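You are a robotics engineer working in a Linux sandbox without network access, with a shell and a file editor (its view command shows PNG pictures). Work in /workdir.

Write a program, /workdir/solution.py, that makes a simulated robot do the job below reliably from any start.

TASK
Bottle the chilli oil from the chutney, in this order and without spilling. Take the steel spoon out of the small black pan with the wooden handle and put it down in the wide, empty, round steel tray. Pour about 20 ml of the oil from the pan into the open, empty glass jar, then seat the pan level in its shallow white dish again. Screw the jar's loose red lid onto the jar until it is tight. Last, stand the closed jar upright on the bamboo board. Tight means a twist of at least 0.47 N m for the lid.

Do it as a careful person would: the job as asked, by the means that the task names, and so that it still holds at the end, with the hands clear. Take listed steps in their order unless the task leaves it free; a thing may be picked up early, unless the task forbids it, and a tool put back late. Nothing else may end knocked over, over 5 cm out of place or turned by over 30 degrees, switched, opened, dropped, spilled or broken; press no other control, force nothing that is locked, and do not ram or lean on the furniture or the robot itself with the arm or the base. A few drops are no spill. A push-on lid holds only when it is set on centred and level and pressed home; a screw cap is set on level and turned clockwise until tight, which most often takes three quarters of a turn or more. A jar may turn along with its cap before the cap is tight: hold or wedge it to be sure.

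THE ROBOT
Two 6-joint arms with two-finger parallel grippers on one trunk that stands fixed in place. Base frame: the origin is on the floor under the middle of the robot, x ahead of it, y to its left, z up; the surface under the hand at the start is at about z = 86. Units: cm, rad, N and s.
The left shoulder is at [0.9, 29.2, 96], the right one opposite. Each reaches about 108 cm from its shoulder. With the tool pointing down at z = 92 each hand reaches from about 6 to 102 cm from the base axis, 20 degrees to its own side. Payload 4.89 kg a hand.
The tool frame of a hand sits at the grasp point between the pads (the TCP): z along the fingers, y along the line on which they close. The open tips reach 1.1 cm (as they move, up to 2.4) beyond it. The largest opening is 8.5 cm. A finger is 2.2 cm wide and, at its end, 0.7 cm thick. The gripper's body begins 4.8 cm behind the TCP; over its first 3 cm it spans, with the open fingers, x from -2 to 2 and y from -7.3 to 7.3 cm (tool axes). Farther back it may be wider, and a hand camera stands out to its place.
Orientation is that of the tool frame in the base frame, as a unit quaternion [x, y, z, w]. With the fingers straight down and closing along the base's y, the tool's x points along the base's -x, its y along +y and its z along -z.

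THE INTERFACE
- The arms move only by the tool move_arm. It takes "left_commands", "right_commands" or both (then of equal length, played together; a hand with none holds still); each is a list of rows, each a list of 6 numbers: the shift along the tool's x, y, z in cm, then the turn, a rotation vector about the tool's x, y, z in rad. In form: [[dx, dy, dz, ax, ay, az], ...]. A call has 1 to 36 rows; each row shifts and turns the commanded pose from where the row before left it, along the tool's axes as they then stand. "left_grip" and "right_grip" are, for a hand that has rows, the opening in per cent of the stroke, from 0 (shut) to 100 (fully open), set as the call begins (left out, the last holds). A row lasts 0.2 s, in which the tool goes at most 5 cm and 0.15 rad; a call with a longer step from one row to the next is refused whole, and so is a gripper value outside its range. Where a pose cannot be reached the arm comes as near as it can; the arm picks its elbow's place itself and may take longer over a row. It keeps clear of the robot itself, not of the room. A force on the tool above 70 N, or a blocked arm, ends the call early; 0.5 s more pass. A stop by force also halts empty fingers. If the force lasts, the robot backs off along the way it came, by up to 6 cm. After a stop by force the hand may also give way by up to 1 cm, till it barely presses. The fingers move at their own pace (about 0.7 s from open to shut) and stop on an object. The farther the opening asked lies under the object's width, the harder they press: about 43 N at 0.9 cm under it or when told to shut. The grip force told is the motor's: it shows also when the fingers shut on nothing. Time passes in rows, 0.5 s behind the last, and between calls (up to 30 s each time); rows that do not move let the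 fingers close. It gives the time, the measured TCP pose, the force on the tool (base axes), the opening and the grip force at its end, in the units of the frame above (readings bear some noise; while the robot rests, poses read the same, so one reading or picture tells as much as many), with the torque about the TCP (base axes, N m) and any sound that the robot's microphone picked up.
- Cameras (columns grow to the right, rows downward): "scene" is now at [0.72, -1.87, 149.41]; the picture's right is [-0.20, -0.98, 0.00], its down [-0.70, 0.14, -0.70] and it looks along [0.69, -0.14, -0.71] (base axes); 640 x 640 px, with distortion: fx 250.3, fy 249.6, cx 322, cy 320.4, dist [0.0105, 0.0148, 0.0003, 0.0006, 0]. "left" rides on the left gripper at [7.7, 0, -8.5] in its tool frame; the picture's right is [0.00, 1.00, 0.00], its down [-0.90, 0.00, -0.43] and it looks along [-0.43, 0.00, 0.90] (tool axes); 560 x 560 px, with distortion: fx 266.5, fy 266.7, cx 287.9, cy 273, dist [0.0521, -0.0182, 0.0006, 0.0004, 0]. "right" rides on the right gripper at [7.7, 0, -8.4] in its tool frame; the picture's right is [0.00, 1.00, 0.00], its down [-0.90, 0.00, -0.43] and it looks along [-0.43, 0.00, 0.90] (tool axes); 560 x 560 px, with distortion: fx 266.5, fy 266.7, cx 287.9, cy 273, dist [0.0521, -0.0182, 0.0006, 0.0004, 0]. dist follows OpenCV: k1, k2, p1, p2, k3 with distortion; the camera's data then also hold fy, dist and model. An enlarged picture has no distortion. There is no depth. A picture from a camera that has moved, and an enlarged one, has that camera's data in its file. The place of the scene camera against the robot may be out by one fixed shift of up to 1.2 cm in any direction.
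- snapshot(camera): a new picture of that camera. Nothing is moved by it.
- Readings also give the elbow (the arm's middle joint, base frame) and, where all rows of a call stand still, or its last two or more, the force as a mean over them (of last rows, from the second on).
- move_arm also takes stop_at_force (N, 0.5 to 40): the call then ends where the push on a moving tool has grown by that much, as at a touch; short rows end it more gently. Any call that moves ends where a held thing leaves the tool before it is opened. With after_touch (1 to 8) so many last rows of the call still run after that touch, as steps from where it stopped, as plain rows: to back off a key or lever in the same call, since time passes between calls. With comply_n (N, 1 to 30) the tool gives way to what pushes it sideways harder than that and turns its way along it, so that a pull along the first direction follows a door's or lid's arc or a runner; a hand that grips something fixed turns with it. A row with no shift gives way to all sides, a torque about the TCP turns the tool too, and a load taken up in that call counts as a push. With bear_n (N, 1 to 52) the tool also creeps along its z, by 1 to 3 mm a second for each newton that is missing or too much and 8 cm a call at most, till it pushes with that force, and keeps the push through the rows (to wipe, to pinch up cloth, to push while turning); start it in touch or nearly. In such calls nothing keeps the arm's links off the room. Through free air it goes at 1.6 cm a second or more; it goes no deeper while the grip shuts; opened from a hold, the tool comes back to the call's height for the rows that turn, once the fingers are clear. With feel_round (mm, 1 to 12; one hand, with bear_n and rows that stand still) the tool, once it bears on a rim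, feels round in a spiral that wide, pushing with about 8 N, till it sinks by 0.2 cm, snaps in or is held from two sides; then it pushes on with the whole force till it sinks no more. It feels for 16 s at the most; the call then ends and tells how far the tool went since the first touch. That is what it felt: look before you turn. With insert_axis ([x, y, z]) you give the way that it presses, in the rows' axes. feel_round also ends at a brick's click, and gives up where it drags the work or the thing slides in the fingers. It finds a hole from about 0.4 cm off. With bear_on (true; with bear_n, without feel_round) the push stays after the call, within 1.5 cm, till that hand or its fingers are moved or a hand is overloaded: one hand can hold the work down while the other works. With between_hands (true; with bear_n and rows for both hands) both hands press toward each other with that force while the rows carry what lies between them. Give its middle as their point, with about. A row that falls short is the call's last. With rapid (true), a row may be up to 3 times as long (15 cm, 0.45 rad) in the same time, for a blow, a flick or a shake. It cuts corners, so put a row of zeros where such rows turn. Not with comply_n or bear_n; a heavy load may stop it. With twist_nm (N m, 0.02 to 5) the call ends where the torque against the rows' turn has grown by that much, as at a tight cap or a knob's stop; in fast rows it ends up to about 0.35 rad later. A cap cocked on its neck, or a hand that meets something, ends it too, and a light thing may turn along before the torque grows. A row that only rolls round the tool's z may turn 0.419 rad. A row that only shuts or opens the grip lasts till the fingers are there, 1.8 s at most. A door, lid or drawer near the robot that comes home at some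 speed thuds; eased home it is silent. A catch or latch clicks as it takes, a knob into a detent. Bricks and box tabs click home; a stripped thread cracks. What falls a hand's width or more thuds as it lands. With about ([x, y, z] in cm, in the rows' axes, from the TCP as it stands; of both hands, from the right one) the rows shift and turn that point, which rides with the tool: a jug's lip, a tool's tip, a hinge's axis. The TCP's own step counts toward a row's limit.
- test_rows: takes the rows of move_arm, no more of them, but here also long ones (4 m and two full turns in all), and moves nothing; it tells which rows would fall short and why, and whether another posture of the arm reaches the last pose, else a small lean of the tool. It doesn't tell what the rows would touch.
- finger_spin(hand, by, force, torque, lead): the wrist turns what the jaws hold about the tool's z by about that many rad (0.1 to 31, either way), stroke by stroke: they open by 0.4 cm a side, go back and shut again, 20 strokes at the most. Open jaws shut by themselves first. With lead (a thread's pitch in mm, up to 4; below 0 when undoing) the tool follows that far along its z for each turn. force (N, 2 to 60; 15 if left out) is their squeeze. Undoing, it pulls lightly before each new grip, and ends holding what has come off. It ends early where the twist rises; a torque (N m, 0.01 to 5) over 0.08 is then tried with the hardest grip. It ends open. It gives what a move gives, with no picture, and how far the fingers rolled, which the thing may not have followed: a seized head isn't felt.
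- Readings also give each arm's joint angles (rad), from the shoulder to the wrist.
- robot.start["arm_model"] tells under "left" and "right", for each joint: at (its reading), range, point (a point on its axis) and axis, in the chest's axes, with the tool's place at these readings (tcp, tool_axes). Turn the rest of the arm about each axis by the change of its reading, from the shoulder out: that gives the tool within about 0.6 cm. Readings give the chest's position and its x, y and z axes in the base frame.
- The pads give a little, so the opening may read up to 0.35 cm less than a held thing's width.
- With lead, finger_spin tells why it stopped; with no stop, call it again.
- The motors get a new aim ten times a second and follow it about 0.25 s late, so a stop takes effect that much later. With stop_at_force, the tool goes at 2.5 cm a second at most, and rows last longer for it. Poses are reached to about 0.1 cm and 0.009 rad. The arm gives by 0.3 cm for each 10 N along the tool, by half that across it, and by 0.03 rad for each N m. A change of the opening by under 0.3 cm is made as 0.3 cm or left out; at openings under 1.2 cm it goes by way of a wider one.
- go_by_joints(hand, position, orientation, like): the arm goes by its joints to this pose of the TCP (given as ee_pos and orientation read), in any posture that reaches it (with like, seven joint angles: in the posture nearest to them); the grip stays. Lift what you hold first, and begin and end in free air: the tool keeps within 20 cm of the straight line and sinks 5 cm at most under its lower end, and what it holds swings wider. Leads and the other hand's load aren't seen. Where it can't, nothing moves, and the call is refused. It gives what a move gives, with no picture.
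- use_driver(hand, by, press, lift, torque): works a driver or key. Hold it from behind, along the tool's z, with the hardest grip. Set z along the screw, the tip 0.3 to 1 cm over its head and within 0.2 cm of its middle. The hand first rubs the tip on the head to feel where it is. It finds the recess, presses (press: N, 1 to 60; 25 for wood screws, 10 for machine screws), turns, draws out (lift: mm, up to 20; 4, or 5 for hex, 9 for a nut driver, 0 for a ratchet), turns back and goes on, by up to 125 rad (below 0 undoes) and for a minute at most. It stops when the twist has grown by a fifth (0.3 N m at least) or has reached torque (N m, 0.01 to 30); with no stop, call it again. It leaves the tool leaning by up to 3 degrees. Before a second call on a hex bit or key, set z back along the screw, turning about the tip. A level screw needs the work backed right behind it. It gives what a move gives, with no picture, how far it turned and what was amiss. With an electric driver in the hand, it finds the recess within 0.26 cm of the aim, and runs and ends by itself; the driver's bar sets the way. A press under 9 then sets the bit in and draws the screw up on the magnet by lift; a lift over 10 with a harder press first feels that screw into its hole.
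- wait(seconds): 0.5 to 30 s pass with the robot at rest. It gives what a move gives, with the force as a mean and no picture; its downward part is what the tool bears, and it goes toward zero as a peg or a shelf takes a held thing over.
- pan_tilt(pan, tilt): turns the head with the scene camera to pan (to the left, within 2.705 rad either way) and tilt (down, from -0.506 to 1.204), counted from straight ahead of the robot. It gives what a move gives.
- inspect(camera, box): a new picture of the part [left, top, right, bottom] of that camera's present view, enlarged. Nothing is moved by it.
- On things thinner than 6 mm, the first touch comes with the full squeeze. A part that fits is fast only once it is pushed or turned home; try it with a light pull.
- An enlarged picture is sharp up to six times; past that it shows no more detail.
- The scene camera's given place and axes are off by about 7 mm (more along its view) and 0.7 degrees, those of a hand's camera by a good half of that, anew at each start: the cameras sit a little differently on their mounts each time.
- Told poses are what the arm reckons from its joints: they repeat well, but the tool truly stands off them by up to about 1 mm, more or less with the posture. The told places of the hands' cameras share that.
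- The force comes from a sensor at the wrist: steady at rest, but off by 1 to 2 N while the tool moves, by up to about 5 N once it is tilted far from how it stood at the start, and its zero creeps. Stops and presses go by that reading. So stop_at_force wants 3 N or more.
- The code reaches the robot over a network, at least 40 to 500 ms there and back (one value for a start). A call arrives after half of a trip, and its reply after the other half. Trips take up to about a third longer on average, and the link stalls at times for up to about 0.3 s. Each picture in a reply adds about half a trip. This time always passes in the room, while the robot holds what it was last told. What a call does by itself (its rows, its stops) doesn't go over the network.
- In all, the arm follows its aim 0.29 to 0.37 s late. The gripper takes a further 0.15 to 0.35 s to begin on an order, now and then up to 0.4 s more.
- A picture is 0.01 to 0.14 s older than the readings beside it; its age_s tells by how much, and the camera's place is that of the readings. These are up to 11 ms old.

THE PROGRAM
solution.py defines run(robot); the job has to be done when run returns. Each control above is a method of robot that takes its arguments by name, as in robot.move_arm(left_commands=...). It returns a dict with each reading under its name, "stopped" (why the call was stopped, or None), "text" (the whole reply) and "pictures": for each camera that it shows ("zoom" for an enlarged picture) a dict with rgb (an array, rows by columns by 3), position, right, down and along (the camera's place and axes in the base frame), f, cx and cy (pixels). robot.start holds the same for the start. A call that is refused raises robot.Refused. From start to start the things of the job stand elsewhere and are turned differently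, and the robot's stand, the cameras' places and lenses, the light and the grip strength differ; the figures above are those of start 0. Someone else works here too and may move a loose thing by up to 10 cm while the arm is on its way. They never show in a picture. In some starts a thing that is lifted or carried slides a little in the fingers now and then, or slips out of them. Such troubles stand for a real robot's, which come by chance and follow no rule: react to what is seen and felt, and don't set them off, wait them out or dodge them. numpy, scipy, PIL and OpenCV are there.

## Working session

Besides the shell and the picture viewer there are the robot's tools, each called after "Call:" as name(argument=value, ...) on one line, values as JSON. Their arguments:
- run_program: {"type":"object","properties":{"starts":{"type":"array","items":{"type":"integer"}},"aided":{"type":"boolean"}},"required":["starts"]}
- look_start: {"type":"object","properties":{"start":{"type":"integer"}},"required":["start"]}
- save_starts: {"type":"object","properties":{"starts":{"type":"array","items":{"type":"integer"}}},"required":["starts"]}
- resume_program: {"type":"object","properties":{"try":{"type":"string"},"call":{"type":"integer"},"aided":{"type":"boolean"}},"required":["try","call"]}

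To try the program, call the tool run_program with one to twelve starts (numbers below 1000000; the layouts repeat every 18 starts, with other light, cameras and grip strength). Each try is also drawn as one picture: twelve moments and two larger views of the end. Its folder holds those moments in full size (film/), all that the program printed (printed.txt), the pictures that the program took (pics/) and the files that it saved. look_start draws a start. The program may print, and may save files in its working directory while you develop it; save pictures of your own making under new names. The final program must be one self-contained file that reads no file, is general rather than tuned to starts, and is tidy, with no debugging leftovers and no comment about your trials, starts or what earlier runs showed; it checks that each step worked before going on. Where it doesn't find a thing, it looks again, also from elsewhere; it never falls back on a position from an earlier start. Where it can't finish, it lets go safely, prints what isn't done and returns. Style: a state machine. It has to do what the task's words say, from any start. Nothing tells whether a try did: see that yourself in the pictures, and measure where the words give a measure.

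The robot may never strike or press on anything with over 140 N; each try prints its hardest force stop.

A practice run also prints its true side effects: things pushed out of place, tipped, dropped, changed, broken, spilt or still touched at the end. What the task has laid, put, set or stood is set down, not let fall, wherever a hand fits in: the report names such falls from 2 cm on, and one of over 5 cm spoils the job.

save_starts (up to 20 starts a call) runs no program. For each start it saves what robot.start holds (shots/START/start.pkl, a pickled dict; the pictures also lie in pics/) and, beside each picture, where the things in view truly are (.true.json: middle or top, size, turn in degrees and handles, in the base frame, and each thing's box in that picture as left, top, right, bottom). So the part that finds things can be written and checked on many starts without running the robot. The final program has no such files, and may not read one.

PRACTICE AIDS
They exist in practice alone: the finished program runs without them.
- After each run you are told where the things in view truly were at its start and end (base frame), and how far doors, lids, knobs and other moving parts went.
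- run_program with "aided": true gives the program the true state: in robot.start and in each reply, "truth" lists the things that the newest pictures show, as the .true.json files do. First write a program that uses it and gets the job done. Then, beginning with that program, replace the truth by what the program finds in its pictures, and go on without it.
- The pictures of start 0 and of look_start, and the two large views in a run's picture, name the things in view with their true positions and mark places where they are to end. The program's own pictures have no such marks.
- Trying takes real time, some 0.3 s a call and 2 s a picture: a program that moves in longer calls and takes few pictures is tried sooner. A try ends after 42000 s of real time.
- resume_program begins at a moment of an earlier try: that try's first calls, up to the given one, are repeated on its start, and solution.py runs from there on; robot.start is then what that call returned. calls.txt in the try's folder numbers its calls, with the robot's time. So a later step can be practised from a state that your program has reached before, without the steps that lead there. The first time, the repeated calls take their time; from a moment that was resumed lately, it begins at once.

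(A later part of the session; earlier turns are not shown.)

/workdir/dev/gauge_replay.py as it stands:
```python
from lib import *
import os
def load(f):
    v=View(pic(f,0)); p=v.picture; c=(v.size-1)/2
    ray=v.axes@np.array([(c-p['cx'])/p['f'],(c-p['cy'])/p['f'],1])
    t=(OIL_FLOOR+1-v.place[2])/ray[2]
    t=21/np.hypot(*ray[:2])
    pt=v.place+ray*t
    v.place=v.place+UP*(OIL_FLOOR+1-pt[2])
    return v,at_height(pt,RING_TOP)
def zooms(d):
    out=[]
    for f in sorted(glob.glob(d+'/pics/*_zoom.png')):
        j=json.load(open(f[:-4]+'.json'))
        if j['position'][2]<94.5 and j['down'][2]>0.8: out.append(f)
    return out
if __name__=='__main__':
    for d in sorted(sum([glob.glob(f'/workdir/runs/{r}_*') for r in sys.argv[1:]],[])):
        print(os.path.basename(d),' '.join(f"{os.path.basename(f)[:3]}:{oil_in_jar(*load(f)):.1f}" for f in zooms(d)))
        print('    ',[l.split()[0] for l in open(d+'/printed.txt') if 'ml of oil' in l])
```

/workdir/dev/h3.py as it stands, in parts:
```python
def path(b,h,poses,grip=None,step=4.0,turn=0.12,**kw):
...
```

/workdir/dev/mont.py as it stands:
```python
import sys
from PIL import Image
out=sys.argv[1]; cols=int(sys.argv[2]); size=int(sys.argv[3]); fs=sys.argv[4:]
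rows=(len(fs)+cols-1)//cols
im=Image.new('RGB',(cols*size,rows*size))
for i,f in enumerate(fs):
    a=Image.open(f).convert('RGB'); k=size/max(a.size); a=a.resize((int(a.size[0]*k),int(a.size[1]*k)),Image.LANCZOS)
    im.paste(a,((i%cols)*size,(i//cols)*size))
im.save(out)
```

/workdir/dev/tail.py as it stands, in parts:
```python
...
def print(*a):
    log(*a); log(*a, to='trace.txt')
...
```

View /tmp/m40.png

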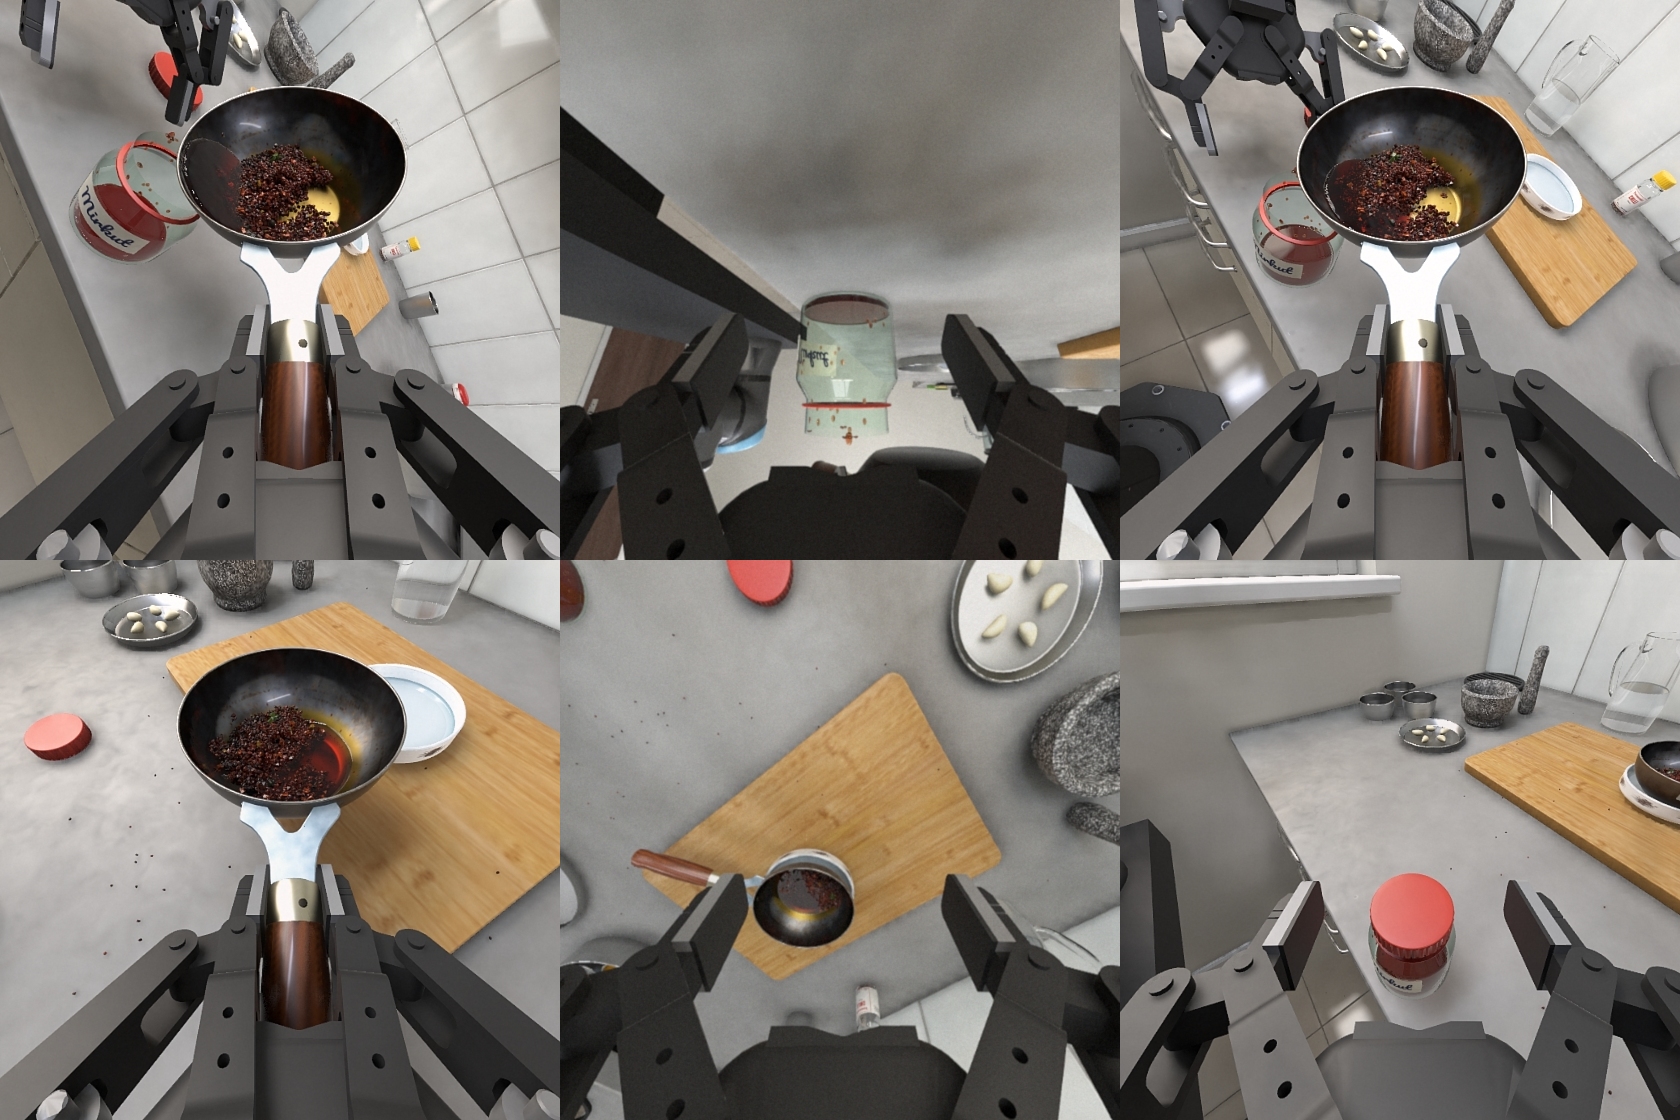

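```bash
cd /workdir && cat > dev/after_pour.py <<'EOF'
import sys,glob,os,json
sys.path.insert(0,'/workdir/dev')
from gauge_replay import zooms
for d in sorted(sum([glob.glob(f'/workdir/runs/{r}_*') for r in sys.argv[1:]],[])):
    last=int(os.path.basename(zooms(d)[-1])[:3])
    f=[f for f in sorted(glob.glob(d+'/pics/*_right.png')) if int(os.path.basename(f)[:3])>last]
    print(f[0])
EOF
python3 dev/mont.py /tmp/a.png 4 500 $(python3 dev/after_pour.py 036); python3 dev/mont.py /tmp/b.png 4 500 $(python3 dev/after_pour.py 035); python3 dev/mont.py /tmp/c.png 4 480 runs/036_start40/pics/{180,182,185,195,197,201,203,206}_zoom.png
```

```text
(no output)
```

View /tmp/a.png

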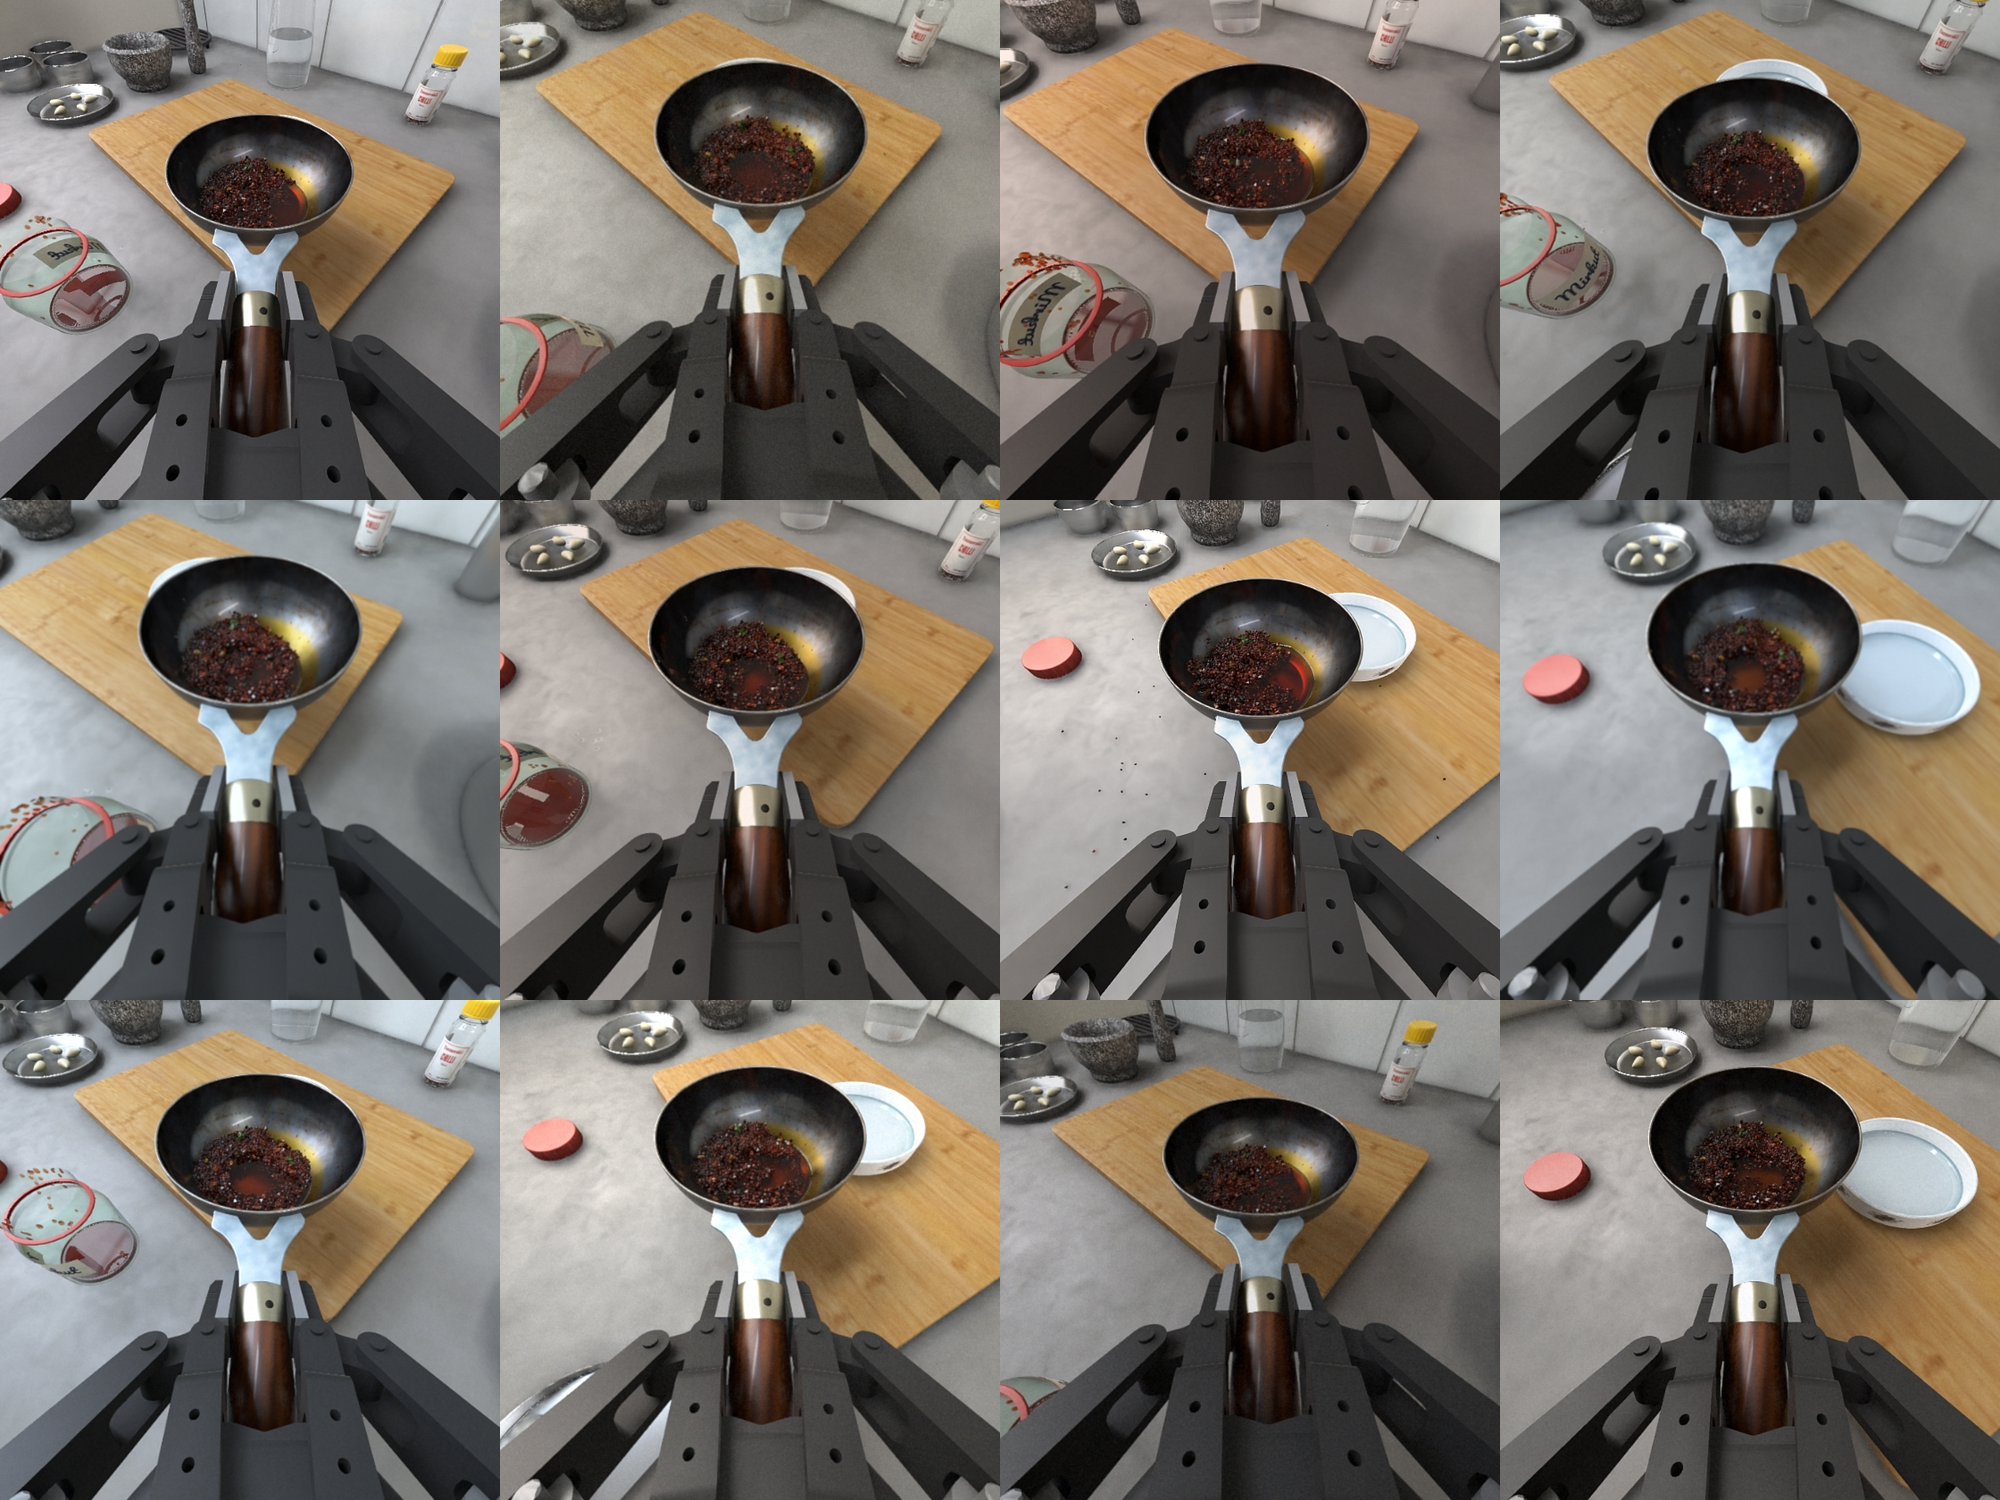

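View /tmp/c.png

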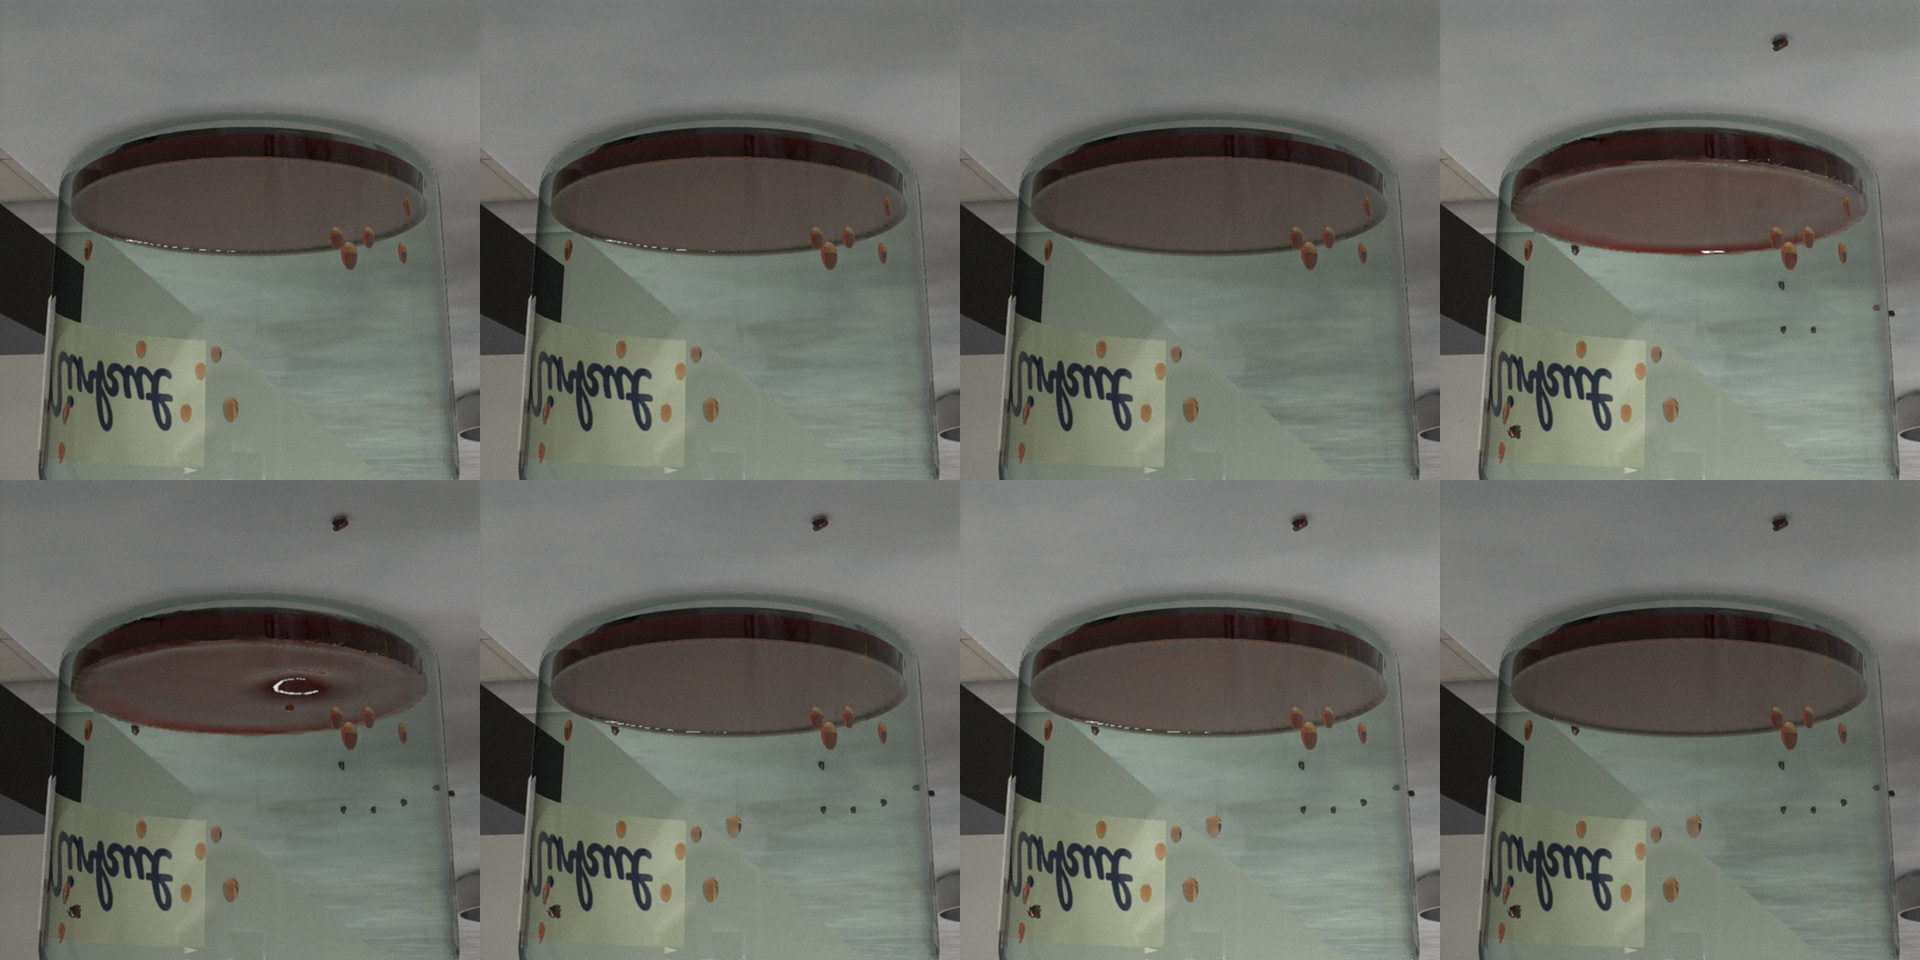

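View /tmp/b.png

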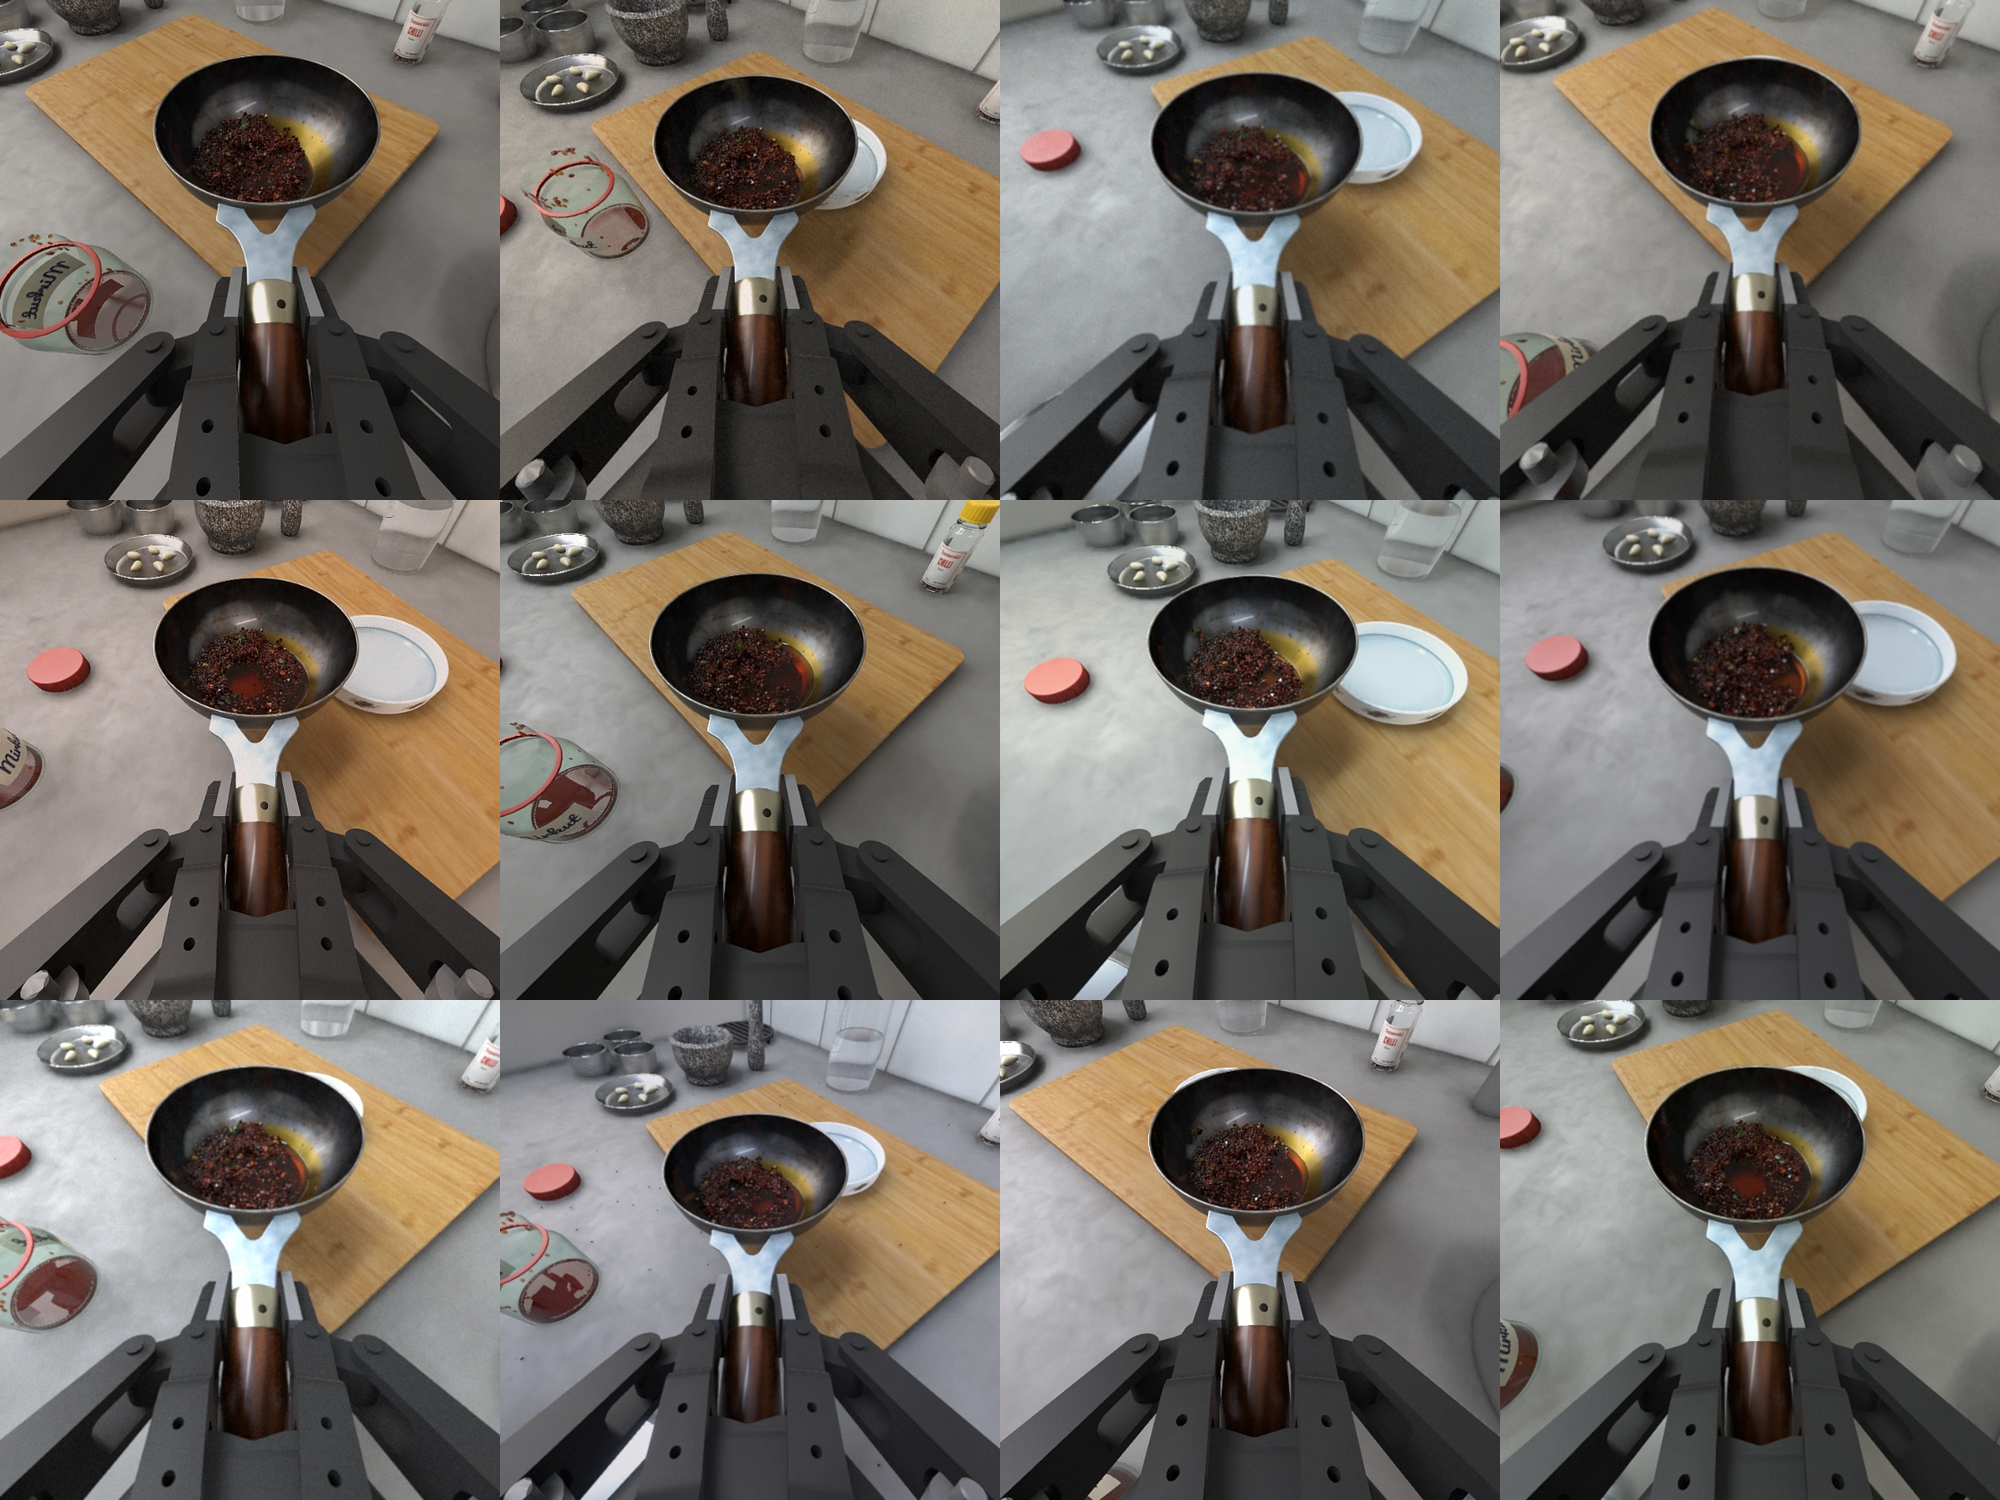

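```bash
cd /workdir && ls runs/036_start33/pics | grep png | awk '{n=substr($1,1,3)+0; if(n>=100&&n<=152) printf "%s ",$1}'; python3 dev/mont.py /tmp/d.png 4 480 $(ls runs/036_start33/pics/*.png | awk -F/ '{n=substr($NF,1,3)+0; if(n>=115&&n<=147) print}')
```

```text
101_right.png 106_left.png 110_right.png 111_left.png 114_left.png 119_right.png 120_left.png 122_right.png 129_left.png 132_left.png 135_right.png 136_left.png 139_left.png 144_right.png 145_left.png 147_right.png 150_zoom.png 151_right.png 
```

View /tmp/d.png

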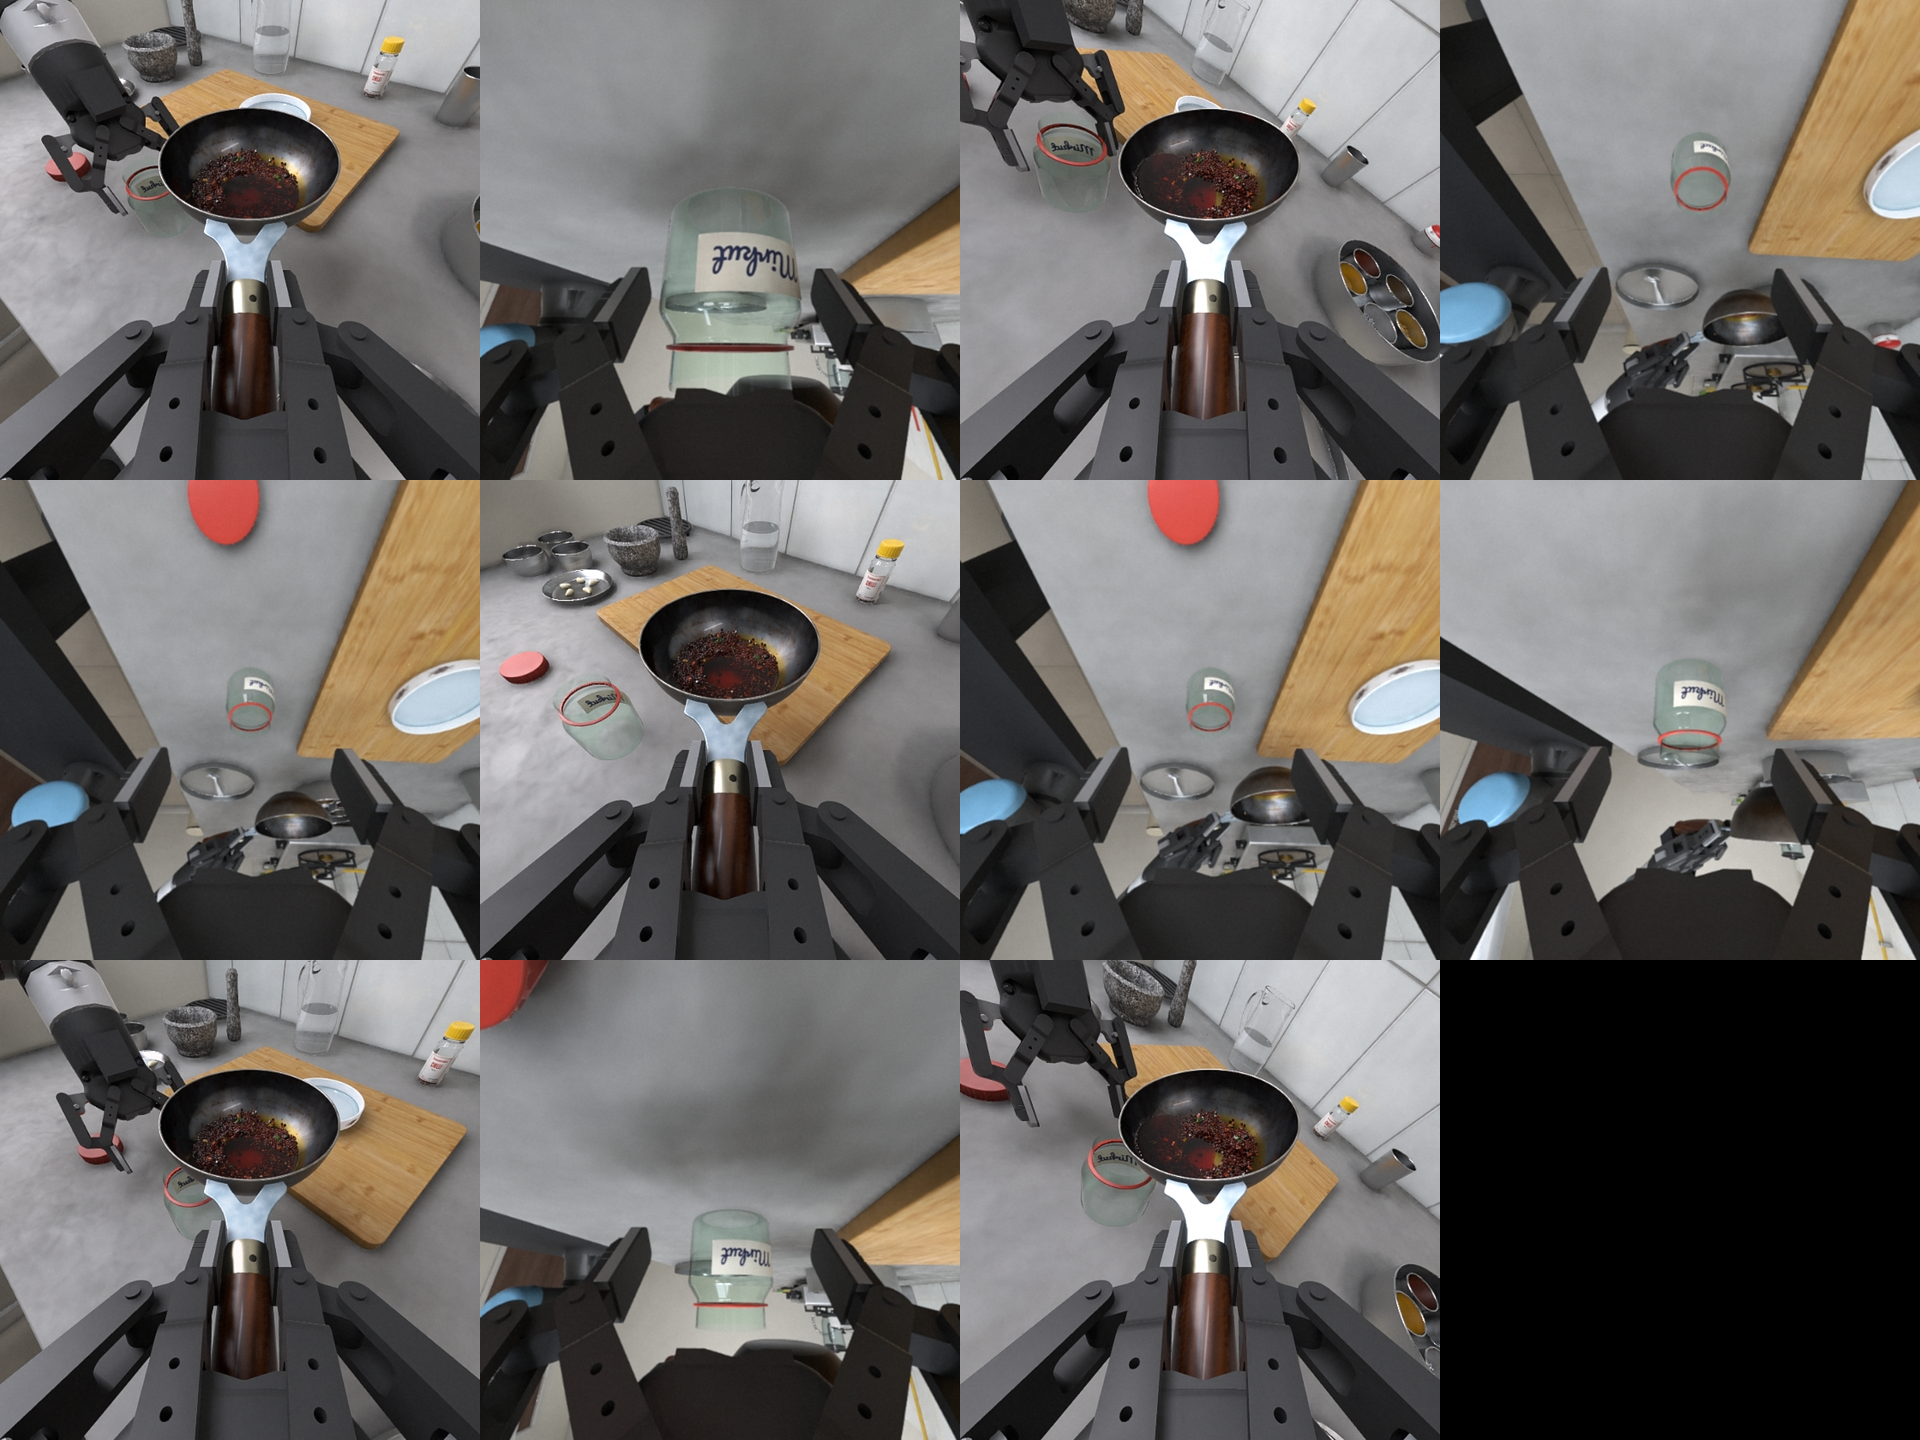

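```bash
cd /workdir && python3 dev/mont.py /tmp/e.png 4 480 runs/035_start32/pics/{195,199,201,204,214,217}_zoom.png $(ls runs/035_start32/pics/*_right.png | awk -F/ '{n=substr($NF,1,3)+0; if(n>=190&&n<=215) print}') && python3 dev/mont.py /tmp/f.png 3 560 $(python3 dev/after_pour.py 033); grep -n "^GENTLE\|^STEADY\|GENTLE *=\|GENTLE, " solution.py | head -3; grep -n "def carry_pan" -A16 solution.py; grep -n "def watch_pan" -A25 solution.py; grep -n "def level_pan" -A10 solution.py; grep -n "self.tilt\|self.oil" solution.py
```

```text
408:BRISK, STEADY, GENTLE, CREEP = Pace(4.0, 0.13), Pace(2.0, 0.06), Pace(0.8, 0.03), Pace(0.2, 0.02)
797:        hand.go(grip, pace=GENTLE, stop_at_force=6)
834:        hand.go(above, pace=GENTLE, stop_at_force=6)
917:    def carry_pan(self, *poses, pace=STEADY, **options):
918-        self.right.go(*[self.tool_for(pose) for pose in poses], pace=pace, **options)
919-
920-    def level_pan(self):
921-        if self.holds_pan and tilt_of(self.pan.axes[:, 2]) > 15:
922-            self.tip_to(0, STEADY)
923-
924-    def move_pan(self, goal):
925-        """Carry the pan level to this place: low, so that a slip does little harm, and up only near the jar.
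926-
927-        It takes the pour's heading as soon as it leaves the dish, which swings the hand clear of the jar.
928-        """
929-        self.level_pan()
930-        start, jar, seated = self.pan.place, self.places["jar"], azimuth_of(self.seat.axes[:, 0])
931-        heights, poses = [self.tipped(0).place[2], self.seat.place[2] + PAN_LIFT], []
932-        for place in np.linspace(start, goal, int(apart(start, goal) / 1.9) + 2):
933-            most = 2 * apart(place, self.seat.place)
908:    def watch_pan(self):
909-        """Measure how the pan lies in the hand; gives the view."""
910-        view, pan = self.right.look(), self.pan
911-        fit = fit_outline(view, PAN, pan.place, pan.axes[:, 2], 5, WIDE)
912-        if fit.share < 0.6 or not self.holds_pan:
913-            raise Trouble("the pan is not firm in the hand")
914-        self.note_pan(fit.centre, fit.normal)
915-        return view
916-
917-    def carry_pan(self, *poses, pace=STEADY, **options):
918-        self.right.go(*[self.tool_for(pose) for pose in poses], pace=pace, **options)
919-
920-    def level_pan(self):
921-        if self.holds_pan and tilt_of(self.pan.axes[:, 2]) > 15:
922-            self.tip_to(0, STEADY)
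923-
924-    def move_pan(self, goal):
925-        """Carry the pan level to this place: low, so that a slip does little harm, and up only near the jar.
926-
927-        It takes the pour's heading as soon as it leaves the dish, which swings the hand clear of the jar.
928-        """
929-        self.level_pan()
930-        start, jar, seated = self.pan.place, self.places["jar"], azimuth_of(self.seat.axes[:, 0])
931-        heights, poses = [self.tipped(0).place[2], self.seat.place[2] + PAN_LIFT], []
932-        for place in np.linspace(start, goal, int(apart(start, goal) / 1.9) + 2):
933-            most = 2 * apart(place, self.seat.place)
920:    def level_pan(self):
921-        if self.holds_pan and tilt_of(self.pan.axes[:, 2]) > 15:
922-            self.tip_to(0, STEADY)
923-
924-    def move_pan(self, goal):
925-        """Carry the pan level to this place: low, so that a slip does little harm, and up only near the jar.
926-
927-        It takes the pour's heading as soon as it leaves the dish, which swings the hand clear of the jar.
928-        """
929-        self.level_pan()
930-        start, jar, seated = self.pan.place, self.places["jar"], azimuth_of(self.seat.axes[:, 0])
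616:        self.tilt = SAFE_TILT     # the most that the pan has been tilted
617:        self.oil = 0.0            # ml in the jar
1033:        while self.oil < OIL_WANTED - 0.7 and self.tilt < MOST_TILT:
1036:            self.tilt += np.clip((OIL_WANTED + 1 - self.oil) / 4.5, 0.8, 3.0 if self.oil else 3.5)
1037:            self.tip_to(self.tilt, GENTLE)
1039:                before, self.oil = self.oil, max(self.oil, self.gauge_oil(side, 1.5))
1040:                if self.oil < before + 0.8 or self.oil >= OIL_WANTED - 0.7:
1042:        self.tip_to(self.tilt - 15, STEADY)
1045:        self.oil = np.median(readings + [self.gauge_oil(side, 0.5)])
1046:        print(f"         {self.oil:.0f} ml of oil are in the jar")
1047:        if self.oil < OIL_WANTED - OIL_LEEWAY and self.tilt < MOST_TILT:
1050:        if abs(self.oil - OIL_WANTED) <= 2 * OIL_LEEWAY:
```

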